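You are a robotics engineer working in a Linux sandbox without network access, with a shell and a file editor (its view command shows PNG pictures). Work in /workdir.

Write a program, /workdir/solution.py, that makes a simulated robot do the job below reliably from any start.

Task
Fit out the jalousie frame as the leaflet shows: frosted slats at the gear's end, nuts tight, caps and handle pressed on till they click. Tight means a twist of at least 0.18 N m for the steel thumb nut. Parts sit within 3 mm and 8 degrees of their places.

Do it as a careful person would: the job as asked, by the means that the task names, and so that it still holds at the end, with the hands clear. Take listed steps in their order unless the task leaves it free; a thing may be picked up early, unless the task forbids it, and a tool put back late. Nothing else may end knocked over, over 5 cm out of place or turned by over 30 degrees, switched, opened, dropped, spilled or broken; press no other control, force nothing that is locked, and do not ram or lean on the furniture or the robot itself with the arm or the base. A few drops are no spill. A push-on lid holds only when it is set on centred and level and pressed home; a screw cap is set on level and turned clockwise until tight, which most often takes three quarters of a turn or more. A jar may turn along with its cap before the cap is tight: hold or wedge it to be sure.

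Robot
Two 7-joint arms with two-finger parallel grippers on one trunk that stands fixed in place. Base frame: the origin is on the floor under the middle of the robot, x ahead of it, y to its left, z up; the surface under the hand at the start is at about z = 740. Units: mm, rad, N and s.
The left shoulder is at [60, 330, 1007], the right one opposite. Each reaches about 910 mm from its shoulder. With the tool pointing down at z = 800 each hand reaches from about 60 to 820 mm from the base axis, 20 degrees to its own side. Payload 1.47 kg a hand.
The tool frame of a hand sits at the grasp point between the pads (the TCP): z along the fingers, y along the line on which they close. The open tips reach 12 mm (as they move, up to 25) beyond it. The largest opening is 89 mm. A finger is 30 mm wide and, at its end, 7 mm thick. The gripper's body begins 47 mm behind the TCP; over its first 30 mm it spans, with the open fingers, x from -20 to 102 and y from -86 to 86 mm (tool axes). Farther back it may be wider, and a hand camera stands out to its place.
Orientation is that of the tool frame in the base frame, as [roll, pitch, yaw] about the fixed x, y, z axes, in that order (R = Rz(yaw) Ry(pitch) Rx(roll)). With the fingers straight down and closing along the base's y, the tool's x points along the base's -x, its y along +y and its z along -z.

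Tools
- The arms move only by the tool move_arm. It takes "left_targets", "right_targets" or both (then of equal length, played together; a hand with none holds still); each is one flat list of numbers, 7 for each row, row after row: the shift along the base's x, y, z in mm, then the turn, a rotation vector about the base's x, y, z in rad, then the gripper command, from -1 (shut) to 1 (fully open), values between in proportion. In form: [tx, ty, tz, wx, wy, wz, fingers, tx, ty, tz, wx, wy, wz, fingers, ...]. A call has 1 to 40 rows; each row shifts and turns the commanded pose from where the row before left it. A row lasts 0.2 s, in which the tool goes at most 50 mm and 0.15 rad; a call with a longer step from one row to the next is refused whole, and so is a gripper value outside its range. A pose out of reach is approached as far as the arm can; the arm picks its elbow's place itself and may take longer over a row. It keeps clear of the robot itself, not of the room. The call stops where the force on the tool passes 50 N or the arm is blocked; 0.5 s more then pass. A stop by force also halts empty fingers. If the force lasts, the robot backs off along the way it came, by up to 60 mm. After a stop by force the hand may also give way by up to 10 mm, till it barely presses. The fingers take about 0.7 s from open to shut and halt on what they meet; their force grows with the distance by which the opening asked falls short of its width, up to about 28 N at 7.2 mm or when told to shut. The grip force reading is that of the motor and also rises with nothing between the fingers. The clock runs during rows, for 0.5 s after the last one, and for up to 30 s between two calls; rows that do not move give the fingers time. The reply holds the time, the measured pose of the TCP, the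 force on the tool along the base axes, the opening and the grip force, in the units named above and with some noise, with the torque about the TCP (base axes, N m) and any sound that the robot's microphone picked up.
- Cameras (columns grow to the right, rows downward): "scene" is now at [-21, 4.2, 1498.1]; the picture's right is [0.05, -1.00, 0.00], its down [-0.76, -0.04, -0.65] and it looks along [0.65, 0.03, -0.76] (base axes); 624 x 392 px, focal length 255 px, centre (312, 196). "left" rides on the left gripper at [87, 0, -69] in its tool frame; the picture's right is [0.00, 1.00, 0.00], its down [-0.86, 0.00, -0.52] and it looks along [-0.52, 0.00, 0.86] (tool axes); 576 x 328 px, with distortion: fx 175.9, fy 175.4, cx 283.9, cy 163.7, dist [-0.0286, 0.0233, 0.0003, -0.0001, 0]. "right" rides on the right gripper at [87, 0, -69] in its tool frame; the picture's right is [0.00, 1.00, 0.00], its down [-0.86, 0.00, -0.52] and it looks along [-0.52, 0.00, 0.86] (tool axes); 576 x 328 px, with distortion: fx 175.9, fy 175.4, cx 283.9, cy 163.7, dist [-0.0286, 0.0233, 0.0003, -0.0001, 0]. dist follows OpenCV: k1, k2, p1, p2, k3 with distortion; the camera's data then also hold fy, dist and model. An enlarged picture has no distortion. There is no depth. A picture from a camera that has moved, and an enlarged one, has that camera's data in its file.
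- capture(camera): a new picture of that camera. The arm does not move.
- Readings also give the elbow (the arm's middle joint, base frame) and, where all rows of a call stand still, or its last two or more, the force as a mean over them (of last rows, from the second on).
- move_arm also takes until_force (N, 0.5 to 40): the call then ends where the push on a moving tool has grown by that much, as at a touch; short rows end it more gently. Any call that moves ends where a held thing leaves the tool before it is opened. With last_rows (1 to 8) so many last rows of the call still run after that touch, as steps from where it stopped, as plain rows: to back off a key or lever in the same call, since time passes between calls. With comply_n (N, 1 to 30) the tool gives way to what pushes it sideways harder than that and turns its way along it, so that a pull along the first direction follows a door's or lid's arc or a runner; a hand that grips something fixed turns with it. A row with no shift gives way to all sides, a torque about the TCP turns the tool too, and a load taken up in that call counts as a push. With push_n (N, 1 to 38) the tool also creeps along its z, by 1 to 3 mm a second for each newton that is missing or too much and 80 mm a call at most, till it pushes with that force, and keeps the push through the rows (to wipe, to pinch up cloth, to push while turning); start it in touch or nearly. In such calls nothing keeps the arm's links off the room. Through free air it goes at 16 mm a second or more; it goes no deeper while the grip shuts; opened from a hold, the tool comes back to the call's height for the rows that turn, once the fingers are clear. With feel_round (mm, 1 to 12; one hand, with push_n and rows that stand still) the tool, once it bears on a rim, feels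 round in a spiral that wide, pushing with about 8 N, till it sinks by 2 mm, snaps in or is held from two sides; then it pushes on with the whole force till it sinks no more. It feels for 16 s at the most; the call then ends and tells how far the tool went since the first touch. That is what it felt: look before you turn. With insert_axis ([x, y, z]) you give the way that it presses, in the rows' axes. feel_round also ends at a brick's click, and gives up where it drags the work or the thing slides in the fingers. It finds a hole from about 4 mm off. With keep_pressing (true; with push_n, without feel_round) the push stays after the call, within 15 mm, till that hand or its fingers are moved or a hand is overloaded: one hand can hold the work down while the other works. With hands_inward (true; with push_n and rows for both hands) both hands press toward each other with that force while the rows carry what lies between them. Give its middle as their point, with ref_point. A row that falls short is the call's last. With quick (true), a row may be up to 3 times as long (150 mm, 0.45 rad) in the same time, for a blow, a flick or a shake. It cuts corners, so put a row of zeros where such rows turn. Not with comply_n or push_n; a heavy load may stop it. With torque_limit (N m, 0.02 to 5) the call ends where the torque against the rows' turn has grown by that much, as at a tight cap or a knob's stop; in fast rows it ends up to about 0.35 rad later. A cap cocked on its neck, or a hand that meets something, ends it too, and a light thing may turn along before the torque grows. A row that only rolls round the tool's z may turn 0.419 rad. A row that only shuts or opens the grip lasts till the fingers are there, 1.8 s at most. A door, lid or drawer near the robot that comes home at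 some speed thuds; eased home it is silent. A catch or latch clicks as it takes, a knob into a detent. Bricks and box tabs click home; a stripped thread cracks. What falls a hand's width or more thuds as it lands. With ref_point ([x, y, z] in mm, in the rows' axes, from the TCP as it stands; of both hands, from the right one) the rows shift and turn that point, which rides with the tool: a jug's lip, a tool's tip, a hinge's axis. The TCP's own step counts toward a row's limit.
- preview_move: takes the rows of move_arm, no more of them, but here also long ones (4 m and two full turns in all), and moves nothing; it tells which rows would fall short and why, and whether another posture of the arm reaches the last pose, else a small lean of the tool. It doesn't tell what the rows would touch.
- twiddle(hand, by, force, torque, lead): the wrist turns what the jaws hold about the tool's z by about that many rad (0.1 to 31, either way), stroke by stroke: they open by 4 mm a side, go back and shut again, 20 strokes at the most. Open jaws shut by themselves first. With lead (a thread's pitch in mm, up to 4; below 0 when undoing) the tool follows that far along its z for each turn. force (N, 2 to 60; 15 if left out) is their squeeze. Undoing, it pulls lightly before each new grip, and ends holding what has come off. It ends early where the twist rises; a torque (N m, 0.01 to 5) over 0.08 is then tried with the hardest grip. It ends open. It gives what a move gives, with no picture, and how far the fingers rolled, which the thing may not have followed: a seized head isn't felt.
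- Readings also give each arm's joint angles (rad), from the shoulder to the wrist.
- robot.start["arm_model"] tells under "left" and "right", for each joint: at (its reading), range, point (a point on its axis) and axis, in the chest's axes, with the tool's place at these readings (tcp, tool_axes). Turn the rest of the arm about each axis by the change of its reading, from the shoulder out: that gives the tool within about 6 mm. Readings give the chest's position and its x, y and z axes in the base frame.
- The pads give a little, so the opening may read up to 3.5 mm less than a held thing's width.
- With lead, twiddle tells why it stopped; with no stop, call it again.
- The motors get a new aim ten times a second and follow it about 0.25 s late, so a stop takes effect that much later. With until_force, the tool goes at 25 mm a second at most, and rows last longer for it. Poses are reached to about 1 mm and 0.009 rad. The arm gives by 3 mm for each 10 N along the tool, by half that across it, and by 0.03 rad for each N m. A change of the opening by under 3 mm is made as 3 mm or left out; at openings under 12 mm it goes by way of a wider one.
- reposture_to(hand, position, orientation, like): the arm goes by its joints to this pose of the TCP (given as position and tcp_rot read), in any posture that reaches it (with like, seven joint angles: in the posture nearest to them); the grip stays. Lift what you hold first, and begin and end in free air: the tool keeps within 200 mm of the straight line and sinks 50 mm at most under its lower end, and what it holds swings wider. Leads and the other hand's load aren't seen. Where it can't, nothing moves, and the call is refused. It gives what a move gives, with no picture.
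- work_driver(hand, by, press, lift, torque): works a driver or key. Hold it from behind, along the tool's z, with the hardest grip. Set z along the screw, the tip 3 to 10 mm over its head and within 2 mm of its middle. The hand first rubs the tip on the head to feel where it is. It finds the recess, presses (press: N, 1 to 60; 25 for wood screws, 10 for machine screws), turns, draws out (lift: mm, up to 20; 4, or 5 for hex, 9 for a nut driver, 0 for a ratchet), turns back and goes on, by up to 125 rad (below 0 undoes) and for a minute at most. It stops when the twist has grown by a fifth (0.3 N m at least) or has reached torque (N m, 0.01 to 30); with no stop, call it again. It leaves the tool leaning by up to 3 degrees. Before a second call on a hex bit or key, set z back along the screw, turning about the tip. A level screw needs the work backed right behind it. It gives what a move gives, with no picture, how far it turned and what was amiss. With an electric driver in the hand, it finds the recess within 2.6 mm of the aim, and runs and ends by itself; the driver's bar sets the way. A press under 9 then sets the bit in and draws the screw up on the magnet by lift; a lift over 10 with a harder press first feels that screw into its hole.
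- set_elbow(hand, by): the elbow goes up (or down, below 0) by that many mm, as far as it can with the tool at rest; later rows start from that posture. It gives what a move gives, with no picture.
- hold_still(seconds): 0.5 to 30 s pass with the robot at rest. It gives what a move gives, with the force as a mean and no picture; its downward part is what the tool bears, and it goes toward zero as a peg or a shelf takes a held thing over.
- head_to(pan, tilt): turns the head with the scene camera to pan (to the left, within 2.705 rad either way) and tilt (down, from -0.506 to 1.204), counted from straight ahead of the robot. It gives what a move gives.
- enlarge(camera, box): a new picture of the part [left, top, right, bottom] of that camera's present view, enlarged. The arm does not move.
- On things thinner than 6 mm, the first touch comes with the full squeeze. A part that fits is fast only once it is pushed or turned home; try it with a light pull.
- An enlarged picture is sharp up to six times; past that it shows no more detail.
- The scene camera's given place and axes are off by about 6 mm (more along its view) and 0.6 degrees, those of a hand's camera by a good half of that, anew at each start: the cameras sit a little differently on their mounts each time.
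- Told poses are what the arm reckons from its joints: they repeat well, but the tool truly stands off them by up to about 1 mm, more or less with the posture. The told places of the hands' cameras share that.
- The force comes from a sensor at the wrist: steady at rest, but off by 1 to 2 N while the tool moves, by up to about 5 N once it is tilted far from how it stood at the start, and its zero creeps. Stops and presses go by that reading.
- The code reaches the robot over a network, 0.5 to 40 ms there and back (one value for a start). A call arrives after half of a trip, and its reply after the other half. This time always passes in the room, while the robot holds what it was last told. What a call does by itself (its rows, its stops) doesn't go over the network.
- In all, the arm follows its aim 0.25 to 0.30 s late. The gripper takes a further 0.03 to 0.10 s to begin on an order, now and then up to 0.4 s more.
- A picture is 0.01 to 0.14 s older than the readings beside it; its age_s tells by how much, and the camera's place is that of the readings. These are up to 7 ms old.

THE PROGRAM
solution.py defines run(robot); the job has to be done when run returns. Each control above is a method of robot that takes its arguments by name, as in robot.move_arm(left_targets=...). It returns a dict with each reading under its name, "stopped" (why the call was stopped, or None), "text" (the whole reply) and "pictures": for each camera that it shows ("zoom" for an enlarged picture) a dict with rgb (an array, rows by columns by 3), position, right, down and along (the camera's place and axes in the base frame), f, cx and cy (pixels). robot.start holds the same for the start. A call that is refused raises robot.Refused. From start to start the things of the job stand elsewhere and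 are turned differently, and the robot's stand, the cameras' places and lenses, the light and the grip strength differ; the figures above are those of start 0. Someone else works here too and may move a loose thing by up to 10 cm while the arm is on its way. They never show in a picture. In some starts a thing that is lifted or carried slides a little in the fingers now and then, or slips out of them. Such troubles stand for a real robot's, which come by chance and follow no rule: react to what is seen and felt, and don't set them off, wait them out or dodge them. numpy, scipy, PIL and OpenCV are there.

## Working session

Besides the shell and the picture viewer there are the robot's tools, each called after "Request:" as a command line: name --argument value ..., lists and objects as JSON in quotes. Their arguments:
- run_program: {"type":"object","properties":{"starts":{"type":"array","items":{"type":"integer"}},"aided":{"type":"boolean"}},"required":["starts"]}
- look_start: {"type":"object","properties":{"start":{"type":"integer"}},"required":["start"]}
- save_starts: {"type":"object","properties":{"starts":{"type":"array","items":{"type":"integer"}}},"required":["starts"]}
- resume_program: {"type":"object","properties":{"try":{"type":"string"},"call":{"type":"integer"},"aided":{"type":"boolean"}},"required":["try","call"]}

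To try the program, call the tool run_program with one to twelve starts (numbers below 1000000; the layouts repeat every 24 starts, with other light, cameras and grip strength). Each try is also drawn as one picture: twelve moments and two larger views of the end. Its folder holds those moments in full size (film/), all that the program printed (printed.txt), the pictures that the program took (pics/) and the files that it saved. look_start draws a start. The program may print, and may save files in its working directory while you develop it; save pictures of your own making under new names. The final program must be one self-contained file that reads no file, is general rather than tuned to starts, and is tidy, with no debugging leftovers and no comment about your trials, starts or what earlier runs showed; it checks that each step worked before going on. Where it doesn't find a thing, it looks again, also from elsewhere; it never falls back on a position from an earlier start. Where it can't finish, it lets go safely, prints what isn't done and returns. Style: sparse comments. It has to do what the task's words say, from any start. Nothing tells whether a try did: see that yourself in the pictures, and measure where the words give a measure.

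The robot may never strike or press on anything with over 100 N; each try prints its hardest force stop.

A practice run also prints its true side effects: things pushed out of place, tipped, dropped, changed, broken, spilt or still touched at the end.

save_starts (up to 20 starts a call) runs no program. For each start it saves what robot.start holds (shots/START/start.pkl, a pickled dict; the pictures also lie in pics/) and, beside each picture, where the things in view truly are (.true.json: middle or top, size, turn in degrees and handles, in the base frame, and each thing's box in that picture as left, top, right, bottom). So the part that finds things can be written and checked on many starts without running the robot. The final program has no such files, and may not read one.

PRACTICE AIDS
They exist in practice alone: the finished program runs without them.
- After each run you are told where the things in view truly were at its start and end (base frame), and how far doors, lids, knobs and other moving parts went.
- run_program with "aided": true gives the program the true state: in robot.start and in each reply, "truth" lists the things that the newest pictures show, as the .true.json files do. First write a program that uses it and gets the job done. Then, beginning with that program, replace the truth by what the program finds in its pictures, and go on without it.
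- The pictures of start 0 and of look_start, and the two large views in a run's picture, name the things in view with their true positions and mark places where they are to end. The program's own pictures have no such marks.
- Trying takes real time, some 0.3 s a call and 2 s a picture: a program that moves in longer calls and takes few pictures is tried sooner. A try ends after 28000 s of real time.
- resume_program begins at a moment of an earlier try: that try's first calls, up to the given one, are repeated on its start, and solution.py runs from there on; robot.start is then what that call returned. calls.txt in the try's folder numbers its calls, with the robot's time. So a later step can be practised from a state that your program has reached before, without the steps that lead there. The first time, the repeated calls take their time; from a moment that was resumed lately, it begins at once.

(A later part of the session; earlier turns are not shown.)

```bash
cd /workdir && cat src/p2_vision.py src/p3_arm.py
```

```text
# Vision

class Photo:
    """An enlarged picture. lens is its camera's mounting error, blockers are (shape, pose) in the way."""

    def __init__(self, picture, lens, blockers=()):
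        self.rgb, self.f, self.lens, self.blockers = picture['rgb'], picture['f'], lens, list(blockers)
        self.centre = np.array([picture['cx'], picture['cy']]) - 0.5
        self.size = np.array(self.rgb.shape[1::-1])
        axes = Rotation.from_matrix(np.c_[picture['right'], picture['down'], picture['along']])
        self.told = pose(picture['position'], axes.as_matrix())
        image = cv2.GaussianBlur(tone(self.rgb), (0, 0), 1.0)
        self.slopes = np.dstack([cv2.Sobel(image, -1, 1, 0, scale=1 / 8), cv2.Sobel(image, -1, 0, 1, scale=1 / 8)])
        self.grain = max(0.25, float(np.percentile(np.sqrt((self.slopes[::3, ::3] ** 2).mean(2)), 35)))

    @property
    def camera(self):
        return self.told @ pose(self.lens[:3], turn(self.lens[3:]))

    def project(self, P):
        q = into(self.camera, P)
        return self.centre + self.f * q[..., :2] / np.maximum(q[..., 2:], 1)

    def shows(self, P, blockers=()):
        uv = self.project(P)
        seen = ((uv > 4) & (uv < self.size - 5)).all(1)
        for shape, X in self.blockers + list(blockers):
            seen[seen] = ~shape.hides(into(X, P[seen]), into(X, self.camera[:3, 3]), skin=-0.5)
        return seen

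    def colours(self, P):
        uv = np.round(self.project(P[self.shows(P)])).astype(int)
        return self.rgb[uv[:, 1], uv[:, 0]].astype(float)

    def edges(self, uv, n, reach):
        """Offset and strength of the likeliest edge along each normal."""
        steps = np.arange(-int(reach) - 2, int(reach) + 3)
        t = np.c_[n[:, 1], -n[:, 0]]
        slopes = 0
        for along in (-2, 0, 2):
            at = ((uv + along * t)[:, None] + steps[:, None] * n[:, None]).astype(np.float32)
            slopes = slopes + cv2.remap(self.slopes, at, None, cv2.INTER_LINEAR) / 3
        square = lambda d: ((slopes[..., :3] * d[:, None, :1] + slopes[..., 3:] * d[:, None, 1:]) ** 2).mean(2)
        g = np.sqrt(square(n))
        mid, floor = g[:, 1:-1], 1.5 * self.grain
        upright = (g * g / (g * g + square(t) + 1e-6))[:, 1:-1]
        strength = (mid >= g[:, :-2]) & (mid > g[:, 2:]) & (mid > floor)
        strength = strength * mid / (mid + 2 * floor) * upright ** 3
        j = (strength * np.exp(-(steps[1:-1] / reach) ** 2)).argmax(1)
        i = np.arange(len(j))
        a, b, c = g[i, j], g[i, j + 1], g[i, j + 2]
        return steps[j + 1] + np.clip(0.5 * (a - c) / np.minimum(a - 2 * b + c, -1e-6), -0.5, 0.5), strength[i, j]

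    def match(self, shape, X, reach, blockers=()):
        """For the model's visible edge points: place, pixels per mm of shift, offset, strength, pixel size."""
        C = self.camera
        P, T = shape.outline(into(X, C[:3, 3]))
        P, T = out_of(X, P), T @ X[:3, :3].T
        seen = self.shows(P, blockers) & (norm(np.cross(T, unit(P - C[:3, 3]))) > 0.3)
        P, T = P[seen], T[seen]
        if len(P) < 8:
            return None
        uv, q = self.project(P), into(C, P)
        t = unit(self.project(P + 0.01 * T) - uv)
        n = np.c_[-t[:, 1], t[:, 0]]
        pull = np.c_[n, -(n * q[:, :2]).sum(1) / q[:, 2]] * self.f / q[:, 2:] @ C[:3, :3].T
        pixel = np.median(q[:, 2]) / self.f
        return (P, pull, *self.edges(uv, n, max(reach / pixel, 2)), pixel)


def tone(rgb):
    return np.sqrt(rgb.astype(np.float32) + 8) * 24


def agreement(shape, X, photos, blockers=()):
    """How much of the model's outline lies on edges of the pictures, from 0 to 1."""
    total, count = 0.0, 10
    for photo in photos:
        found = photo.match(shape, X, 0.6, blockers)
        if found:
            _, _, offset, strength, pixel = found
            total += (strength * np.exp(-0.5 * (offset / max(1.0, 0.45 / pixel)) ** 2)).sum()
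            count += len(offset)
    return total / count


def refine(shape, X, photos, shift, twist, reaches, blockers=(), lens=None, axes=np.eye(3)):
    """Fits a pose to the pictures' edges, and with lens the camera's mounting too.

    shift and twist say how far X may be off along and about the axes, reaches how far to look.
    """
    X0, size = X, 12 + 3 * len(photos)
    spread = np.r_[np.ones(3) * shift, np.ones(3) * twist, [3.5] * 3, [0.007] * 3, [0.3] * (size - 12)]
    basis = np.eye(size)
    basis[:3, :3] = basis[3:6, 3:6] = axes
    prior = basis @ np.diag(spread ** -2.0) @ basis.T
    for reach in reaches:
        drift = np.zeros(size)
        drift[:6] = np.r_[X[:3, 3] - X0[:3, 3], rotvec(X[:3, :3] @ X0[:3, :3].T)]
        if lens is not None:
            drift[6:12] = lens
        H, g = prior.copy(), -prior @ drift
        for i, photo in enumerate(photos):
            found = photo.match(shape, X, reach, blockers)
            if not found:
                continue
            P, pull, offset, strength, pixel = found
            J, C = np.zeros((len(P), size)), photo.camera
            J[:, :6] = np.c_[pull, np.cross(P - X[:3, 3], pull)]
            if lens is not None:
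                J[:, 6:12] = -np.c_[pull @ C[:3, :3], np.cross(P - C[:3, 3], pull) @ C[:3, :3]]
            if len(photos) > 1:
                J[:, 12 + 3 * i:15 + 3 * i] = -pull
            weight = 0.15 * strength / (1 + (offset / max(0.4 * reach / pixel, 0.8)) ** 2)
            H += J.T @ (J * weight[:, None])
            g += J.T @ (weight * offset)
        step = np.linalg.solve(H, g)
        X = pose(X[:3, 3] + step[:3], turn(step[3:6]) @ X[:3, :3])
        if lens is not None:
            lens += step[6:12]
    return X


class Sheet:
    """The edge directions of some pictures from one viewpoint, laid out on a level plane."""

    def __init__(self, photos, middle, half, cell, margin):
        self.eye, self.middle, self.cell = photos[0].camera[:3, 3], np.array(middle, float), cell
        self.margin = int(margin / cell)
        nx, ny = (np.ones(2) * half / cell).astype(int) + self.margin
        self.corner = self.middle[:2] - cell * np.array([nx - self.margin, ny - self.margin])
        P = self.middle + cell * np.stack(np.mgrid[-nx:nx + 1, -ny:ny + 1, 0:1], -1)[:, :, 0]
        self.field = np.zeros(P.shape[:2] + (2,), np.float32)
        for photo in photos:
            seen = photo.shows(P.reshape(-1, 3)).reshape(P.shape[:2])
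            if not seen.any():
                continue
            pixels = photo.f * cell / norm(self.eye - self.middle)
            image = cv2.GaussianBlur(tone(photo.rgb), (0, 0), max(0.4 * pixels, 0.3))
            image = cv2.remap(image, photo.project(P).astype(np.float32), None, cv2.INTER_LINEAR,
                              borderMode=cv2.BORDER_REPLICATE)
            image = cv2.GaussianBlur(image, (0, 0), 0.6) - cv2.GaussianBlur(image, (0, 0), 3)
            a, b = cv2.Sobel(image, -1, 0, 1, scale=1 / 8), cv2.Sobel(image, -1, 1, 0, scale=1 / 8)
            m = (a * a + b * b).mean(2)
            ridge = m > 0.6 * cv2.dilate(m, np.ones((3, 3)))
            knee = 1.0 + 8 * np.percentile(m[seen], 35)
            self.field[seen] = (np.dstack([(a * a - b * b).mean(2), (2 * a * b).mean(2)])
                                * (ridge / (m + knee))[..., None])[seen]
        self.field = cv2.GaussianBlur(self.field, (0, 0), 1.0) * 1.5

    def scores(self, shapes, R, z):
        """The match of the shapes, turned by R and with their origin at height z, at every place."""
        X, m = pose(np.r_[self.middle[:2], z], R), self.margin
        flat = lambda P: (self.eye + (P - self.eye) * (self.middle[2] - self.eye[2]) / (P[:, 2:] - self.eye[2]))[:, :2]
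        stencil, length = np.zeros((2 * m + 1, 2 * m + 1, 2), np.float32), 0
        for shape, offset in shapes:
            Y = X @ offset
            P, T = shape.outline(into(Y, self.eye))
            q = flat(out_of(Y, P))
            d = (flat(out_of(Y, P + 0.01 * T)) - q) * 100
            ij = np.clip(np.round((q - self.middle[:2]) / self.cell).astype(int) + m, 0, 2 * m)
            votes = np.c_[d[:, 1] ** 2 - d[:, 0] ** 2, -2 * d[:, 0] * d[:, 1]] / (norm(d)[:, None] + 1e-6)
            np.add.at(stencil, (ij[:, 0], ij[:, 1]), votes)
            length += norm(d).sum()
        return cv2.matchTemplate(self.field, stencil / float(length), cv2.TM_CCORR)

    def search(self, shapes, attitudes, peaks=1, apart=15):
        """(score, pose) for the best places of each attitude (R, z), best first."""
        found = []
        for R, z in attitudes:
            scores = self.scores(shapes, R, z)
            for _ in range(peaks):
                i, j = np.unravel_index(scores.argmax(), scores.shape)
                found.append((float(scores[i, j]), pose(np.r_[self.corner + self.cell * np.array([i, j]), z], R)))
                cv2.circle(scores, (int(j), int(i)), int(apart / self.cell), -1.0, -1)
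        return best_first(found)


RESTING = {'cap': (0, 90, 180), 'spindle': (0, 81, 90, 102), 'nut': (0, 62, 77, 90, 180), 'housing': (0,),
           'handle': (0, 92, 112), 'bar': (0,), 'slat': (0,)}
ROUND = ('cap', 'spindle', 'nut')


def lowest(kind, X):
    return (FINE[kind].cloud() @ X[2, :3]).min() + X[2, 3]


def attitudes(kind, floor):
    """The ways a part may rest on a level surface, as (R, z)."""
    found = []
    for tilt in RESTING[kind]:
        R = turn(tilt * DEG * EX)
        span = 360 if tilt % 180 else 1 if kind in ROUND else 180
        step = {'bar': 2, 'slat': 2, 'housing': 6, 'cap': 20}.get(kind, 12)
        found += [(turn(yaw * DEG * EZ) @ R, floor - lowest(kind, pose(R=R))) for yaw in range(0, span, step)]
    return found


def hue_share(kind, X, photos):
    """The share of a part's picture that has its colour."""
    P = out_of(X, 0.8 * FINE[kind].cloud())
    r, g, b = np.vstack([photo.colours(P) for photo in photos] + [np.full(3, np.nan)]).T + 2
    orange, brass = (g < 0.6 * r) & (b < 0.4 * r), (g >= 0.6 * r) & (b < 0.42 * r)
    brown = (g < 0.9 * r) & (b >= 0.42 * r) & (r < 150)
    return {'cap': orange, 'spindle': brass, 'housing': brown, 'handle': brown}.get(kind, ~orange & ~brass).mean()


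def merit(kind, X, photos, blockers=()):
    return agreement(FINE[kind], X, photos, blockers) * min(1, 0.1 + 1.8 * hue_share(kind, X, photos))


def best_first(found):
    return sorted(found, key=lambda f: -f[0])


def distinct(found, count, apart, twist=9.0):
    """The best (score, pose) pairs that differ in place or in the direction of their axes."""
    kept = []
    for score, X in best_first(found):
        if all(norm(X[:3, 3] - Y[:3, 3]) > apart or angle(X[:3, 2], Y[:3, 2]) > twist for _, Y in kept):
            kept.append((score, X))
            if len(kept) == count:
                break
    return kept


def along_ray(X, eye, z):
    """X moved along the line of sight to height z."""
    return moved(X, (eye - X[:3, 3]) * (z - X[2, 3]) / (eye[2] - X[2, 3]))


def pinpoint(kind, photos, near, floors):
    """(merit, pose) of the part near a point, from close pictures."""
    shape, long = FINE[kind], kind in ('bar', 'slat')
    tried = []
    for photo in photos:
        sheet = Sheet([photo], near, 26, 1.2 if long else 0.7, 130 if long else 65)
        for _, X in distinct(sheet.search([(shape, np.eye(4))], attitudes(kind, floors[0])), 4, 6, 0.3):
            for floor in floors:
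                Y = along_ray(X, sheet.eye, X[2, 3] + floor - floors[0])
                Y = refine(shape, Y, photos, [4, 4, 0.5], 0.2, (4, 3, 2, 1.5, 1))
                tried.append((merit(kind, Y, photos), Y))
    X = best_first(tried)[0][1]
    free = refine(shape, X, photos, 3, 0.15, (2, 1.5, 1, 0.7, 0.7))
    X = free if lowest(kind, free) > TABLE - 1.5 else X
    return merit(kind, X, photos), X


# Arms

LENS_AT, LENS_ALONG = np.array([87.0, 0, -69]), np.array([-0.516, 0, 0.857])
FULL_REACH = 649.0


class Arm:
    def __init__(self, link, side):
        self.link, self.side, self.sign = link, side, 1 if side == 'left' else -1
        start = link.robot.start
        model, chest = start['arm_model'][side], pose(start['chest position'], np.array(start['chest axes']).T)
        self.rest, self.limits = np.array(model['at']), np.array(model['range'])
        self.pivots = out_of(chest, np.array(model['point']))
        self.axes = unit(np.array(model['axis']) @ chest[:3, :3].T)
        self.tool = chest @ pose(model['tcp'], Rotation.from_matrix(np.array(model['tool_axes']).T).as_matrix())
        self.shoulder = self.pivots[0]
        picture = start['pictures'][side]
        self.optics = picture['f'], np.array([picture['cx'], picture['cy']]), np.array(picture['rgb'].shape[1::-1])
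        self.mount = inverse(self.X) @ pose(picture['position'], np.c_[picture['right'], picture['down'], picture['along']])
        self.lens = np.zeros(6)
        self.aim, self.order = self.X, 1.0
        self.home = pose([300, self.sign * 560, 1080], pointing(self.sign * 0.7))
        self.frame = self.part = self.hold = None

    def read(self, name):
        return np.array(self.link.readings[f'{self.side}_{name}'], float)

    @property
    def X(self):
        return pose(self.read('position'), Rotation.from_euler('xyz', self.read('tcp_rot')).as_matrix())

    @property
    def width(self):
        return float(self.read('gripper_width'))

    @property
    def joints(self):
        return self.read('joint angles')

    def forward(self, q):
        """The tool's pose and the joints' pivots and axes."""
        R, t, pivots, axes = np.eye(3), np.zeros(3), [], []
        for pivot, axis, change in zip(self.pivots, self.axes, q - self.rest):
            pivots.append(R @ pivot + t)
            axes.append(R @ axis)
            Q = turn(axis * change)
            t, R = t + R @ (pivot - Q @ pivot), R @ Q
        return pose(t, R) @ self.tool, np.array(pivots), np.array(axes)

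    def stretch(self, X):
        """The distance from shoulder to wrist that this tool pose needs."""
        w = X[:3, 3] - 247 * X[:3, 2] - self.shoulder
        along = w @ X[:3, 2]
        return np.hypot(np.sqrt(w @ w - along ** 2) - 76, along)

    def solve(self, X, q=None):
        """Joint angles for a tool pose, elbow up, or None."""
        if self.stretch(X) > FULL_REACH - 1:
            return None
        if q is None:
            w = X[:3, 3] - 247 * X[:3, 2] - self.shoulder
            q = np.array([np.arctan2(w[1], w[0]) * np.sign(self.axes[0][2]), 0.3, 0, 1.4, 0, 1.3, 0])
            Y, _, axes = self.forward(q)
            x = swing(X[:3, 2], Y[:3, 2]) @ X[:3, 0]
            q[6] = np.arctan2(np.cross(Y[:3, 0], x) @ axes[6], Y[:3, 0] @ x)
        q = np.array(q)
        for _ in range(50):
            Y, pivots, axes = self.forward(q)
            error = np.r_[(X[:3, 3] - Y[:3, 3]) / 300, rotvec(X[:3, :3] @ Y[:3, :3].T)]
            J = np.c_[np.cross(axes, Y[:3, 3] - pivots) / 300, axes].T
            pseudo = J.T @ np.linalg.inv(J @ J.T + 2e-5 * np.eye(6))
            ease = -q * [0, 0, 0.3, 0, 0.1, 0, 0]
            step = pseudo @ error + ease - pseudo @ (J @ ease)
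            q += step * min(1, 0.4 / np.abs(step).max())
            if np.abs(error).max() < 3e-4 and np.abs(step).max() < 0.01:
                break
        q[6] = (q[6] + np.pi) % (2 * np.pi) - np.pi
        return q if np.abs(error).max() < 2e-3 and self.slack(q) > 0.03 and q[3] > 0.4 else None

    def slack(self, q):
        return min((q - self.limits[:, 0]).min(), (self.limits[:, 1] - q).min())

    def rows(self, rows, **options):
        """Plays rows of (shift, turn) and returns why they were stopped, if they were."""
        for first in range(0, len(rows), 40):
            part = rows[first:first + 40]
            flat = [float(x) for row in part for x in (*row, self.order)]
            stopped = self.link.call('move_arm', **{self.side + '_targets': flat}, **options)['stopped']
            for row in part:
                self.aim = pose(self.aim[:3, 3] + row[:3], turn(row[3:]) @ self.aim[:3, :3])
            miss = self.X[:3, 3] - self.aim[:3, 3]
            if stopped or set(options) - {'until_force'} or norm(miss) > 8:
                self.aim = self.X
            elif norm(miss) < 1.5:
                self.aim = moved(self.aim, 0.25 * miss)
            if stopped:
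                return stopped

    def line(self, X, step=30.0, wait=0, **options):
        shift, twist = X[:3, 3] - self.aim[:3, 3], rotvec(X[:3, :3] @ self.aim[:3, :3].T)
        count = int(max(norm(shift) / step, norm(twist) / 0.12)) + 1
        return self.rows([np.r_[shift, twist] / count] * count + [np.zeros(6)] * wait, **options)

    def shift(self, by, step=30.0, **options):
        return self.line(moved(self.aim, by), step, **options)

    def open_to(self, width):
        self.order = float(np.clip(width / 44.5 - 1, -1, 1))
        self.rows([np.zeros(6)] * 3)

    def jump(self, X, q, halvings=2):
        """Goes to X by the joints, in shorter legs if the whole way is refused."""
        angles = Rotation.from_matrix(X[:3, :3]).as_euler('xyz')
        try:
            reply = self.link.call('reposture_to', hand=self.side, position=X[:3, 3].tolist(),
                                   orientation=angles.tolist(), like=q.tolist())
        except Trouble:
            if not halvings:
                raise
            half = (self.joints + q) / 2
            return self.jump(self.forward(half)[0], half, halvings - 1) or self.jump(X, q, halvings - 1)
        self.aim = self.X if reply['stopped'] else X
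        return reply['stopped']

    def photo(self, target, span):
        """An enlarged picture of a point, about span mm wide."""
        self.link.settle()
        f, centre, size = self.optics
        q = into(self.X @ self.mount, target)
        half = size / np.clip(size[0] * q[2] / f / span, 1, 6) / 2
        middle = np.clip(centre + f * q[:2] / max(q[2], 1), half, size - half)
        picture = self.link.enlarge(self.side, np.r_[middle - half, middle + half])
        return Photo(picture, self.lens, [(hand_outline(round(self.width)), self.X)])


def hand_outline(width):
    """The part of the hand that its own camera sees."""
    s = Shape(10)
    s.boxes = hand_shape(width).boxes[:9]
    return s


class Link:
    """The robot, its newest readings and what it has heard."""

    def __init__(self, robot):
        self.robot, self.readings, self.clicks, self.still = robot, dict(robot.start), 0, False

    def call(self, name, **arguments):
        try:
            reply = getattr(self.robot, name)(**arguments)
        except self.robot.Refused as refusal:
            raise Trouble(f'{name} was refused: {refusal}')
        self.readings.update(reply)
        self.clicks += sum('click' in line for line in reply['text'].splitlines() if not line.startswith('stopped'))
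        self.still = name == 'hold_still'
        return reply

    def settle(self):
        if not self.still:
            self.call('hold_still', seconds=0.5)

    def enlarge(self, camera, box):
        return self.robot.enlarge(camera=camera, box=[int(round(x)) for x in box])['pictures']['zoom']
```

```bash
cd /workdir && cat src/p4_plan.py
```

```text
# Planning

class Part:
    def __init__(self, kind, X, frosted=False):
        self.kind, self.shape, self.X, self.frosted = kind, FINE[kind], X, frosted
        self.fitted = False

    @property
    def place(self):
        return self.X[:3, 3]

    @property
    def tilt(self):
        return angle(self.X[:3, 2], EZ)


def gap(shape, X, points, limit=40.0):
    """The least distance from a shape to the points, up to a limit."""
    lo, hi = shape.bounds()
    P = into(X, points)
    P = P[((P > lo - limit) & (P < hi + limit)).all(1)]
    return min(limit, shape.distance(P).min()) if len(P) else limit


@functools.lru_cache(None)
def hand_corners(width):
    return np.array([c for box in hand_shape(width).boxes for c in itertools.product(*zip(*box))])


def headroom(T, width):
    return (hand_corners(width) @ T[2, :3]).min() + T[2, 3] - TABLE


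def arm_gap(arm, q, points):
    """The least distance from wrist and forearm to the points and the table."""
    T, pivots, _ = arm.forward(q)
    balls = np.vstack([np.linspace(pivots[3], pivots[5], 6), T[:3, 3] - np.outer([205, 255], T[:3, 2])])
    points = points[points[:, 2] > balls[:, 2].min() - 110]
    return min([balls[:, 2].min() - TABLE] + [norm(points - ball).min() for ball in balls if len(points)]) - 62


# Where the pads hold a part: middle, closing axis (None: any across z), width, depths behind the tips, cost.
GRIPS = {
    'slat': [((0, y, 26), EX, 5, (14,), abs(y) / 60) for y in range(-90, 91, 30)],
    'bar': [((x, 0, 1), EY, 18, (4,), abs(x) / 40) for x in (0, -60, 60)],
    'cap': [((0, 0, 1), None, 15, (6, 4), 0), ((0, 0, 0), EZ, 18, (4,), 3)],
    'spindle': [((0, 0, -2), None, 18, (6, 4), 0), ((0, 0, 16), None, 8, (7, 4), 0.5), ((0, 0, 0), EZ, 56, (4,), 3)],
    'housing': [((0, 0, 6), None, 34, (8, 5), 0)],
    'nut': [((0, 0, 11), None, 25, (4, 7), 0), ((0, 0, 0), EZ, 32, (5,), 3)],
    'handle': [((0, 0, 11.5), EY, 8, (4,), 0), ((0, 0, 9), EX, 48, (4, 2.5), 0.5), ((0, 0, 0), EZ, 32, (4,), 3)],
}
STEEPEST = {'slat': 50, 'bar': 12, 'cap': 35, 'spindle': 56, 'housing': 20, 'nut': 1, 'handle': 1}
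USABLE_REACH = 641.0


class Grasp:
    """The tool's pose T on a part, and the part's pose in the tool once the pads have squared it."""

    def __init__(self, T, hold, width, cost):
        self.T, self.hold, self.width, self.cost = T, hold, width, cost
        self.lean = angle(hold[:3, 2], -EZ)
        self.opening = self.goal = self.q = self.end_q = None


def grasps(part):
    upright = part.tilt < 0.5
    for middle, axis, width, depths, cost in GRIPS[part.kind]:
        P, up = out_of(part.X, np.array(middle, float)), part.X[:3, 2]
        if axis is not None:
            axes = [part.X[:3, :3] @ axis * side for side in (-1, 1)]
        elif abs(up[2]) > 0.85:
            axes = [unit(np.cross(up, turn(yaw * DEG * EZ)[0])) for yaw in range(0, 360, 15)]
        else:
            axes = [unit(np.cross(up, EZ)) * side for side in (-1, 1)]
        for c in axes:
            if abs(c[2]) > 0.5:
                continue
            down = unit(-up if upright else c * c[2] - EZ)
            for lean in range(-65, 66, 5):
                z = turn(c * lean * DEG) @ down
                R = np.c_[np.cross(c, z), c, z]
                skews = [(np.eye(3), 0)]
                if part.kind == 'slat':
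                    skews += [(turn(part.X[:3, 1] * a * DEG), abs(a) / 2) for a in (-6, -3, 3, 6)]
                elif abs(c[2]) > 0.1:
                    skews += [(swing(c, c * [1, 1, 0]), 0.5)]
                for (rank, depth), side in itertools.product(enumerate(depths), (0, -7, 7) if lean else (0,)):
                    t = np.array([side, 0, tip_reach(width) - depth - (abs(lean) / 15 if side else 0)])
                    hold = inverse(pose(P - R @ t, R)) @ part.X
                    for Q, extra in skews:
                        price = cost + extra + 0.3 * rank + 0.3 * bool(side) + (lean / 40) ** 2
                        yield Grasp(pose(P - Q @ R @ t, Q @ R), hold, width, price)


def strain(arm, T):
    return (max(arm.stretch(T) - 610, 0) / 25) ** 2


def posture(arm, T, points):
    """Joint angles that hold the tool at T with room to rise, or None."""
    q = arm.solve(T)
    if q is not None and arm.slack(q) > 0.12 and q[3] < 2.9 and abs(q[2]) < 0.9 and arm_gap(arm, q, points) > 12:
        return q


def awkwardness(q):
    return (q[6] / 3) ** 2 + (max(q[3] - 2.6, 0) / 0.3) ** 2 + q[2] ** 2


def hand_gap(T, widths, points):
    return min(min(gap(hand_shape(w), T, points, 8), headroom(T, w) * 2.5) for w in widths)


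def plan(arm, part, goals, points, steepest):
    """The best grasp that takes the part to one of the goals (cost, pose), or None."""
    own = out_of(part.X, part.shape.cloud())
    options = [g for g in grasps(part) if g.lean < steepest * DEG + 1e-3
               and headroom(g.T, g.width) > 1 and arm.stretch(g.T) < USABLE_REACH]
    for g in options:
        g.cost += strain(arm, g.T) + (g.lean / 0.6) ** 2
    best, bound, ends = None, np.inf, {}
    cramped = lambda room: np.inf if room < 1 else (8 - room) ** 2 / 20
    for g in sorted(options, key=lambda g: g.cost)[:900]:
        if g.cost > bound - 0.1:
            break
        near = points[norm(points - g.T[:3, 3]) < 230]
        penalty, g.opening = min((cramped(hand_gap(g.T, (g.width, g.width + more), near)) + 6 / more, g.width + more)
                                 for more in (18, 12, 7))
        g.cost += penalty
        if g.cost > bound or gap(hand_shape(g.opening), g.T, own) < 1.5:
            continue
        g.q = posture(arm, g.T, points)
        if g.q is None:
            continue
        g.cost += awkwardness(g.q)
        release = inverse(g.hold)
        placings = [(cost + strain(arm, G @ release), G) for cost, G in goals
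                    if arm.stretch(G @ release) < USABLE_REACH and headroom(G @ release, g.width) > 1]
        for cost, G in sorted(placings, key=lambda p: p[0]):
            if g.cost + cost > bound:
                break
            T = G @ release
            key = (g.width, *np.round(T[:3].ravel() * np.tile([20, 20, 20, 1], 3)))
            if key not in ends:
                penalty = cramped(hand_gap(T, (g.width, g.width + 9), points[norm(points - T[:3, 3]) < 230]))
                q = posture(arm, T, points) if penalty < np.inf else None
                ends[key] = (np.inf if q is None else penalty + awkwardness(q)), q
            if g.cost + cost + ends[key][0] < bound:
                best, bound, g.goal, g.end_q = g, g.cost + cost + ends[key][0], G, ends[key][1]
    return best


def spun(G, kind):
    """The poses in which a part counts as being at G."""
    return [G @ pose(R=turn(yaw * DEG * EZ)) for yaw in range(0, 360, 15 if kind in ROUND else 180)]


def raised(arm, T, z):
    """T lifted to height z at least, and drawn in as far as the reach asks."""
    limit = max(arm.stretch(T), 625)
    U = moved(T, max(z - T[2, 3], 0) * EZ)
    while arm.stretch(U) > limit + 0.01:
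        U = moved(U, 3 * unit((arm.shoulder - U[:3, 3] + 247 * U[:3, 2]) * [1, 1, 0]))
    return U


def free_room(arm, q, points):
    """The least distance from the arm and its load to anything."""
    T, width = arm.forward(q)[0], round(arm.width)
    room = min(gap(hand_shape(width), T, points), headroom(T, width), arm_gap(arm, q, points))
    if arm.part:
        X = T @ arm.hold
        room = min(room, gap(arm.part.shape, X, points), lowest(arm.part.kind, X) - TABLE)
    return room


def passable(arm, q0, q1, points):
    count = int(np.abs(q1 - q0).max() / 0.07) + 3
    return all(free_room(arm, q, points) > 22 for q in np.linspace(q0, q1, count))
```

```bash
cd /workdir && cat src/p5_job.py; cat dev/h_base.py dev/h_mech.py
```

```text
# The job

# Heights over the table: of a part's middle when it is home, and of the top of what takes it.
SEATS = {'slat': 51.3, 'bar': 44.5, 'cap': 58, 'spindle': 36, 'housing': 33.5, 'nut': 41.3, 'handle': 65}
MOUTHS = {'slat': 72, 'bar': 62, 'cap': 62, 'spindle': 20, 'housing': 64, 'nut': 40, 'handle': 64}
SPANS = {'slat': 430, 'bar': 380, 'housing': 190, 'cap': 140, 'spindle': 150, 'nut': 140, 'handle': 150}
THREAD, TIGHT = 6.0, 0.3
SURE = 0.42


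class Job:
    def __init__(self, robot):
        self.link = Link(robot)
        self.left, self.right = Arm(self.link, 'left'), Arm(self.link, 'right')
        picture = robot.start['pictures']['scene']
        self.head = pose(picture['position'], np.c_[picture['right'], picture['down'], picture['along']])
        self.optics = picture['f'], np.array([picture['cx'], picture['cy']]), np.array(picture['rgb'].shape[1::-1])
        self.lens = np.zeros(6)
        self.fixtures, self.parts = {}, []

    def other(self, arm):
        return self.right if arm is self.left else self.left

    def solids(self, without=None):
        return list(self.fixtures.values()) + [(part.shape, part.X) for part in self.parts if part is not without]

    def obstacles(self, without=None):
        return np.vstack([out_of(X, shape.cloud()) for shape, X in self.solids(without)] + [np.zeros(3)])

    # Moving

    def travel(self, arm, T, q):
        """Takes the tool to T, over whatever stands in between."""
        points = self.obstacles(arm.part)
        home = arm.solve(arm.home)
        for z, by_home in ((0, False), (870, False), (910, False), (960, False), (1030, False), (1030, True)):
            A, B = raised(arm, arm.aim, z), raised(arm, T, z)
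            qa, qb = arm.solve(A, arm.joints) if z else arm.joints, arm.solve(B, q)
            if qa is None or qb is None:
                continue
            stops = [qa, home, qb] if by_home else [qa, qb]
            if all(passable(arm, a, b, points) for a, b in zip(stops, stops[1:])):
                break
        else:
            raise Trouble('there is no free way')
        stopped = (z > arm.aim[2, 3] and arm.line(A) or by_home and arm.jump(arm.home, home)
                   or arm.jump(B, qb) or z > T[2, 3] and arm.line(T))
        if stopped:
            raise Trouble(stopped)

    def park(self, arm):
        if norm(arm.X[:3, 3] - arm.home[:3, 3]) > 20:
            self.travel(arm, arm.home, arm.solve(arm.home))

    # Looking

    def overview(self, target, span):
        """A scene picture about span mm wide."""
        f, centre, size = self.optics
        q = into(self.head, np.array(target, float))
        half = size / np.clip(size[0] * q[2] / f / span, 1, 6) / 2
        middle = np.clip(centre + f * q[:2] / q[2], half, size - half)
        self.link.settle()
        hands = [(hand_shape(round(arm.width)), arm.X) for arm in (self.left, self.right)]
        return Photo(self.link.enlarge('scene', np.r_[middle - half, middle + half]), self.lens, hands)

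    def look(self, arm, target, offset, span, yaws=(0, -40, 40, -90, 90, -140, 140)):
        """A hand picture about span mm wide, from about offset (outward, leftward, up) of the target."""
        self.park(self.other(arm))
        if arm.width < 80:
            arm.open_to(89)
        out = unit((target - arm.shoulder) * [1, 1, 0])
        points, options = self.obstacles(), []
        for back, up, yaw, lean in itertools.product(range(0, 201, 40), (0, 40, 90), yaws, (31, 15, 0, 45, -15)):
            eye = target + (offset[0] - back) * out + offset[1] * np.cross(EZ, out) + (offset[2] + up) * EZ
            R = pointing(np.arctan2(out[1], out[0]) + yaw * DEG, lean * DEG)
            T, ray = pose(eye - R @ LENS_AT, R), unit(target - eye) @ R
            if arm.stretch(T) < 630 and abs(ray[1]) < 0.6 and -0.62 < ray[0] < 0.1:
                options.append((back / 40 + up / 40 + abs(yaw - yaws[0]) / 60 + 2 * angle(ray, LENS_ALONG), T))
        for _, T in sorted(options, key=lambda o: o[0])[:60]:
            q = posture(arm, T, points)
            if q is not None and free_room(arm, q, points) > 28:
                self.travel(arm, T, q)
                return arm.photo(target, span)
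        raise Trouble('there is no place to look from')

    def find_frame(self):
        for span in (1050, 1500):
            photo = self.overview([700, 50, 800], span)
            turns = [(turn(yaw * DEG * EZ), TABLE) for yaw in np.arange(-12, 13, 1.5)]
            F = Sheet([photo], [670, 40, 775], span / 5, 3, 300).search([(BARE_FRAME, np.eye(4))], turns)[0][1]
            F = refine(BARE_FRAME, F, [photo], [8, 8, 0.1], [0.01, 0.01, 0.05], (9, 6, 4, 3))
            if agreement(BARE_FRAME, F, [photo]) > 0.25:
                F = pose(F[:3, 3], turn(rotvec(F[:3, :3]) * EZ))
                self.fixtures['frame'] = FRAME, F
                self.find_leaflet(photo, F)
                return photo
        raise Trouble('the frame is not to be seen')

    def find_leaflet(self, photo, F):
        leans = [(F[:3, :3] @ turn(yaw * DEG * EZ) @ turn(0.5 * EY), TABLE) for yaw in range(-20, 21, 2)]
        sheet = Sheet([photo], out_of(F, np.array([210, 0, 0])), [60, 120], 3, 620)
        X = sheet.search([(LEAFLET, np.eye(4))], leans)[0][1]
        self.fixtures['leaflet'] = LEAFLET, refine(LEAFLET, X, [photo], [8, 8, 0.5], 0.03, (9, 6, 4, 3))

    def calibrate(self, arm):
        """Finds the frame as this arm reckons it, and how its camera sits."""
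        F = self.fixtures['frame'][1]
        middle, photos = out_of(F, np.array([0, 15.0 * arm.sign, 35])), []
        for offset, yaws in (((0, 0, 290), (0,)), ((-110, 0, 260), (140, 110, 90)), ((-110, 0, 260), (-140, -110, -90)),
                             ((-60, 120, 250), (60, 30)), ((-60, -120, 250), (-60, -30))):
            try:
                photos.append(self.look(arm, middle, offset, 620, yaws))
            except Trouble:
                continue
        if len(photos) > 2:
            turns = [(turn(yaw * DEG * EZ) @ F[:3, :3], TABLE) for yaw in range(-3, 4)]
            F = Sheet(photos[:1], F[:3, 3] + 35 * EZ, 30, 2, 300).search([(BARE_FRAME, np.eye(4))], turns)[0][1]
            for shape, reaches in ((BARE_FRAME, (14, 12, 9, 7, 5, 4)), (FRAME, (3, 3, 2, 2, 2, 2))):
                F = refine(shape, F, photos, [10, 10, 0.3], [1e-4, 1e-4, 0.03], reaches, lens=arm.lens)
        if len(photos) < 3 or agreement(FRAME, F, photos) < 0.5:
            raise Trouble(f'the {arm.side} camera does not make out the frame')
        arm.frame = F

    def get_bearings(self):
        for arm in (self.left, self.right):
            self.park(arm)
        photo = self.find_frame()
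        seen = self.fixtures['frame'][1]
        for arm in (self.left, self.right):
            self.calibrate(arm)
        F = self.right.frame
        self.fixtures['frame'] = FRAME, F
        self.lens[3:] = rotvec(swing(into(photo.told, seen[:3, 3]), into(photo.told, F[:3, 3])))
        refine(BARE_FRAME, F, [photo], 0.1, 1e-4, (12, 9, 7, 5, 4, 3, 3), lens=self.lens)
        self.find_leaflet(photo, F)

    def examine(self, arm, part):
        """Two close pictures of a part. Tells whether it is there."""
        side = 110 if part.place[1] < arm.shoulder[1] else -110
        photos = [self.look(arm, part.place, offset, SPANS[part.kind]) for offset in ((-10, 0, 230), (-50, side, 220))]
        if part.kind == 'slat':
            others = self.solids(part)
            X = refine(part.shape, part.X, photos, [4, 4, 0.5], [0.02, 0.02, 0.05], (5, 4, 3, 2, 1.5, 1.5), others)
            score = agreement(part.shape, X, photos, others)
        else:
            score, X = pinpoint(part.kind, photos, part.place, (TABLE, TABLE + (16 if part.kind == 'bar' else 9)))
        self.note('examine', part.kind, round(score, 2), X[:3, 3], angle(X[:3, 2], EZ) / DEG)
        if score > SURE:
            part.X = squared(part.kind, X)
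        return score > SURE

    # Handling

    def take(self, arm, part, grasp):
        """Grips a part, after a last look from just above, and lifts it."""
        height = out_of(part.X, part.shape.cloud())[:, 2].max() + 30 - TABLE - headroom(grasp.T, grasp.width)
        hover = raised(arm, grasp.T, grasp.T[2, 3] + height)
        self.travel(arm, hover, grasp.q)
        photo, others = arm.photo(part.place, 0.85 * SPANS[part.kind]), self.solids(part)
        X = refine(part.shape, part.X, [photo], [2, 2, 0.2], [0.005, 0.005, 0.03], (3, 2, 1.5, 1, 1), others)
        score = merit(part.kind, X, [photo], others)
        self.note('hover', round(score, 2), X[:3, 3] - part.place, rotvec(X[:3, :3] @ part.X[:3, :3].T) / DEG)
        if score < 0.3:
            raise Trouble(f'the {part.kind} is no longer there')
        T, part.X = X @ inverse(part.X) @ grasp.T, X
        arm.open_to(grasp.opening)
        stopped = arm.line(moved(T, (height - 24) * EZ), 12) or arm.line(T, 3, until_force=4)
        if stopped and norm(arm.X[:3, 3] - T[:3, 3]) > 2.5:
            arm.line(hover)
            raise Trouble(f'the fingers met something beside the {part.kind}')
        arm.open_to(0)
        self.note('grip', arm.width, grasp.width, arm.X[:3, 3] - T[:3, 3], arm.read('ft_force'))
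        if not -5 < arm.width - grasp.width < 2.5:
            arm.open_to(grasp.opening)
            arm.line(hover)
            raise Trouble(f'the {part.kind} was missed')
        arm.part, arm.hold = part, moved(grasp.hold, (T[:3, 3] - arm.X[:3, 3]) @ T[:3, :3] * [1, 0, 1])
        arm.shift(15 * EZ, 5)
        arm.line(raised(arm, arm.aim, T[2, 3] + (100 if part.kind == 'slat' else 50)), 12)

    def release(self, arm):
        arm.part.X, arm.part = arm.X @ arm.hold, None
        arm.open_to(arm.width + 11)
        self.withdraw(arm)

    def withdraw(self, arm):
        arm.shift(24 * EZ, 8)
        arm.line(raised(arm, arm.aim, arm.aim[2, 3] + 35), 20)

    def check_hold(self, arm):
        """Sees how the part really lies in the fingers. Returns the picture."""
        part = arm.part
        photo = arm.photo((arm.X @ arm.hold)[:3, 3] - 15 * EZ, SPANS[part.kind])
        T = arm.X
        X, pads = T @ arm.hold, T[:3, 3] + 18 * T[:3, 2]
        level = np.c_[np.cross(T[:3, 1], EZ), T[:3, 1], EZ]
        tried = []
        for sag, twist in itertools.product((0, 4, 9, 15), (0, -0.15, 0.15)):
            Q = turn(T[:3, 1] * twist)
            Y = pose(pads + Q @ (X[:3, 3] - pads) - sag * EZ, Q @ X[:3, :3])
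            Y = refine(part.shape, Y, [photo], [1, 0.7, 2], [0.015, 0.06, 0.015], (4, 3, 2, 1.5, 1, 1), axes=level)
            tried.append((merit(part.kind, Y, [photo]) - 0.04 * bool(sag or twist), Y))
        score, Y = best_first(tried)[0]
        twist = rotvec(Y[:3, :3] @ X[:3, :3].T) @ T[:3, 1]
        self.note('held', round(score, 2), Y[:3, 3] - X[:3, 3], round(twist / DEG, 1), arm.width)
        if score < 0.3:
            raise Trouble(f'the {part.kind} is not seen in the fingers')
        if abs(twist) < (1.5 if part.kind == 'slat' else 3) * DEG:
            twist = 0
        arm.hold = inverse(T) @ pose(Y[:3, 3], turn(T[:3, 1] * twist) @ X[:3, :3])
        return photo

    def frame_error(self, arm, photo):
        """How far the frame lies from where this arm reckons it, in this posture."""
        others = [(part.shape, arm.X @ arm.hold if part is arm.part else part.X) for part in self.parts]
        F = refine(FRAME, arm.frame, [photo], [0.7, 0.7, 0.1], [1e-4, 1e-4, 0.001], (2.5, 2, 1.5, 1, 1), others)
        return (F[:3, 3] - arm.frame[:3, 3]) * [1, 1, 0]

    def insert(self, arm, grasp):
        """Lowers the held part into its goal by feel."""
        kind, up = arm.part.kind, grasp.goal[:3, 2]
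        entry = TABLE + MOUTHS[kind] - lowest(kind, grasp.goal)
        T = grasp.goal @ inverse(arm.hold)
        hover = raised(arm, T, T[2, 3] + entry + 12)
        self.travel(arm, hover, grasp.end_q)
        for _ in range(3):
            error = self.frame_error(arm, self.check_hold(arm))
            G = moved(grasp.goal, error)
            T = G @ inverse(arm.hold)
            left = lambda: ((arm.X @ arm.hold)[:3, 3] - G[:3, 3]) @ up
            enough = {'cap': entry - 2.5, 'handle': entry - 2.5, 'nut': THREAD + 2.5}.get(kind, 3)
            arm.line(moved(T, (entry + 3) * up), 5, wait=1)
            for stage in range(5):
                if stage in (2, 4):
                    arm.rows([np.zeros(6)] * 2, push_n=8, feel_round=3, insert_axis=(-up).tolist())
                else:
                    arm.shift(-(left() + 4) * up, 2 if left() > 20 else 1.2, until_force=4 if stage == 0 else 8)
                self.note('down', stage, error, (arm.X @ arm.hold)[:3, 3] - G[:3, 3], arm.read('ft_force'), arm.width)
                if left() < enough:
                    return G
            arm.shift((entry + 4 - left()) * up, 4)
            arm.line(hover, 6)
        raise Trouble(f'the {kind} does not go in')

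    def press(self, arm, T):
        """Pushes down to just past T, harder and harder. Tells whether it clicked."""
        clicks = self.link.clicks
        for force in (15, 27, 38):
            arm.shift((T[2, 3] - 4 - force / 3 - arm.aim[2, 3]) * EZ, 1, until_force=force)
            self.note('press', force, arm.X[:3, 3] - T[:3, 3], arm.read('ft_force'), self.link.clicks - clicks)
            if self.link.clicks > clicks:
                return True
        return False

    def tighten(self, arm):
        turned = 0.0
        for _ in range(6):
            reply = self.link.call('twiddle', hand=arm.side, by=15, force=15, torque=TIGHT, lead=1.0)
            arm.aim, turned = arm.X, turned + reply['fingers rolled']
            self.note('twiddle', turned, arm.X[:3, 3], reply['stopped'])
            if reply['stopped']:
                return 'torque' in reply['stopped']
        return False

    def height_off(self, arm, part, G):
        """How far a part stands above its goal, or None if it is not seen there."""
        photo, others = arm.photo(G[:3, 3], SPANS[part.kind]), self.solids(part)
        G, tried = moved(G, self.frame_error(arm, photo)), []
        for rise in (0, 3, 6, 10):
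            X = refine(part.shape, moved(G, rise * EZ), [photo], [0.15, 0.15 + (part.kind == 'slat'), 2],
                       [0.01, 0.01, 0.03], (2, 1.5, 1, 1), others)
            tried.append((merit(part.kind, X, [photo], others), X))
        score, X = best_first(tried)[0]
        self.note('check', round(score, 2), X[:3, 3] - G[:3, 3], rotvec(X[:3, :3] @ G[:3, :3].T) / DEG)
        return X[2, 3] - G[2, 3] if score > 0.3 else None

    def set_down(self, arm, grasp):
        T = grasp.goal @ inverse(arm.hold)
        self.travel(arm, raised(arm, T, T[2, 3] + 40), grasp.end_q)
        self.check_hold(arm)
        T = grasp.goal @ inverse(arm.hold)
        arm.line(moved(T, 6 * EZ), 10, wait=1)
        arm.line(moved(T, -5 * EZ), 1, until_force=2.5)
        self.note('set down', arm.X[:3, 3] - T[:3, 3])
        self.release(arm)

    def rests(self, arm, part, side):
        """Goals (cost, pose) on a free patch of table that both arms reach."""
        points = self.obstacles(part)[:, :2]
        patches = [np.array([x, y]) for x in (460, 420, 380) for y in range(-180, 181, 60)]
        free = lambda p: min(norm(points - p).min(), 130 if part.kind == 'bar' else 100)
        patch = max(patches, key=lambda p: free(p) - abs(p[1] - 60 * side) / 20 + p[0] / 50)
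        turns = [] if part.kind == 'spindle' else [(0, turn(yaw * DEG * EZ)) for yaw in range(0, 360, 15)]
        if part.tilt > 0.6:
            R = part.X[:3, :3] if part.tilt < 2.3 else turn(np.pi / 2 * EX)
            inward = arm.shoulder[:2] - patch
            yaw = np.arctan2(inward[1], inward[0]) - np.arctan2(R[1, 2], R[0, 2])
            turns += [(12 + abs(a) / 60, turn((yaw + a * DEG) * EZ) @ R) for a in range(-90, 91, 30)]
        return [(cost, pose(np.r_[patch, TABLE - lowest(part.kind, pose(R=R))], R)) for cost, R in turns]

    def seat(self, arm, kind, x, y):
        return arm.frame @ pose([x, y, SEATS[kind]], turn((kind == 'handle') * np.pi / 2 * EZ))

    def goals(self, kind, G):
        goals = [(0, G)]
        if kind == 'slat':
            mouth = moved(G, (TABLE + MOUTHS[kind] - 6 - G[2, 3]) * EZ)
            goals += [(3 + a, mouth @ pose(R=turn(-a * DEG * EY)) @ pose([0, 0, 37.5 - 10])) for a in (2, 4, 6, 8)]
        return [(cost, H) for cost, X in goals for H in spun(X, kind)]

    def advance(self, arm, part, G):
        """Fits a part, or else lays it ready for that. Tells whether it is fitted."""
        kind = part.kind
        near = norm((part.place - arm.shoulder)[:2]) < 740 or part.place[1] * arm.sign > 0
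        mover = arm if near else self.other(arm)
        if not self.examine(mover, part):
            raise Trouble(f'the {kind} is not where it was')
        points = self.obstacles(part)
        grasp = near and plan(arm, part, self.goals(kind, G), points, STEEPEST[kind])
        final = bool(grasp)
        grasp = grasp or plan(mover, part, self.rests(mover, part, arm.sign), points, 180)
        if not grasp:
            raise Trouble(f'there is no way to grip the {kind}')
        self.note('plan', kind, mover.side, 'final' if final else 'stage', 'cost %.1f lean %.0f picklean %.0f w %d open %d' % (
            grasp.cost, grasp.lean / DEG, angle(grasp.T[:3, 2], -EZ) / DEG, grasp.width, grasp.opening),
            grasp.hold[:3, 3], grasp.goal[:3, 3], grasp.goal[:3, 2])
        self.take(mover, part, grasp)
        if not final:
            self.set_down(mover, grasp)
            return False
        seat = self.insert(arm, grasp)
        if kind in ('cap', 'handle'):
            self.press(arm, seat @ inverse(arm.hold))
        if kind == 'nut':
            self.tighten(arm)
        self.release(arm)
        self.height_off(arm, part, G)
        part.X, part.fitted = G, True
        return True


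def squared(kind, X):
    """X set upright if it nearly is."""
    if kind == 'bar' and X[2, 2] < 0:
        X = X @ pose(R=turn(np.pi * EX))
    if angle(X[:3, 2], EZ) < 4 * DEG:
        X = pose(X[:3, 3], swing(X[:3, 2], EZ) @ X[:3, :3])
    return X

import pickle, time, os, traceback
np.set_printoptions(precision=2,suppress=True,linewidth=200)
NAMES={'worm spindle':'spindle','gear housing':'housing','keeper cap':'cap','steel thumb nut':'nut','tee handle':'handle','link bar':'bar','frosted glass slat':'slat','green glass slat':'slat'}
LOG=open('log.txt','w')
def print(*a,**k): __import__('builtins').print(*a,file=LOG,flush=True)
def note(self,*a): print('[%6.1f]'%self.link.readings['t'],*a)
Job.note=note
_call=Link.call
VERBOSE=[False]
def call(self,name,**a):
    r=_call(self,name,**a)
    if VERBOSE[0] or (r['stopped'] and 'as much as was asked' not in r['stopped']) or 'out of reach' in r['text'] or 'click' in r['text'] or 'sound' in r['text'].lower() or 'hear' in r['text'].lower():
        print('    <',name,{k:v for k,v in a.items() if 'targets' not in k and k not in('like','position','orientation')},'|',' / '.join(l for l in r['text'].splitlines() if not l.startswith(('left_','right_','chest','head pan','left joints','right joints')))[:600])
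    return r
Link.call=call
def from_truth(job,T):
    job.parts=[]
    for t in T:
        k=NAMES.get(t['name']); c=np.array(t['centre'],float); R=turn((t['yaw']+90)*DEG*EZ)
        if k: job.parts.append(Part(k,pose(c+[0,0,.5*(k=='slat')],R@turn(t['tilt']*DEG*EX)),'frosted' in t['name']))
        if t['name']=='slat holder': job.fixtures['rack']=RACK,pose([*c[:2],TABLE],R)
        if t['name']=='fittings board': job.fixtures['board']=BOARD,pose([*c[:2],TABLE],R)
def truth_of(robot):
    import glob
    s=os.path.basename(os.getcwd()).split('start')[-1]
    p=np.array(robot.start['left_position'])
    for f in sorted(glob.glob('/workdir/runs/01[0-2]_start*/data.pkl')):
        T=pickle.load(open(f,'rb'))['truth']
        mine=[t for t in robot.start['truth'] if t['name'] in NAMES]
        if sum(any(norm(np.array(t['centre'])-u['centre'])<2 for u in T) for t in mine)>=max(3,.8*len(mine)): return T
def run(robot):
    job=Job(robot); job.get_bearings(); L,R=job.left,job.right
    job.note('frames',L.frame[:3,3],R.frame[:3,3],L.lens,R.lens,job.lens,job.fixtures['leaflet'][1][:3,3])
    from_truth(job,truth_of(robot))
    steps=[(L,'slat',x,0) for x in ROWS]+[(R,'bar',0,-PIN_Y),(L,'bar',0,PIN_Y)]+[(a,'cap',x,a.sign*PIN_Y) for a in(R,L) for x in(-90,90)]
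    steps+=[(R,'spindle',*GEAR[:2]),(R,'housing',*GEAR[:2]),(R,'nut',GEAR[0]+40,GEAR[1]),(R,'nut',GEAR[0]-40,GEAR[1]),(R,'handle',*GEAR[:2])]
    for arm,k,x,y in steps:
        part=min((p for p in job.parts if p.kind==k and not p.fitted and (k!='slat' or p.frosted==(x<0))),key=lambda p:p.place[0])
        job.note('=====',k,x,y,'cpu %.0f'%time.process_time())
        try:
            for i in range(4):
                if job.advance(arm,part,job.seat(arm,k,x,y)): break
        except Trouble as e:
            job.note('TROUBLE',e)
            if L.part or R.part: break
    for a in(L,R): job.park(a)
    job.overview(R.frame[:3,3]+[0,-40,30],620)
```

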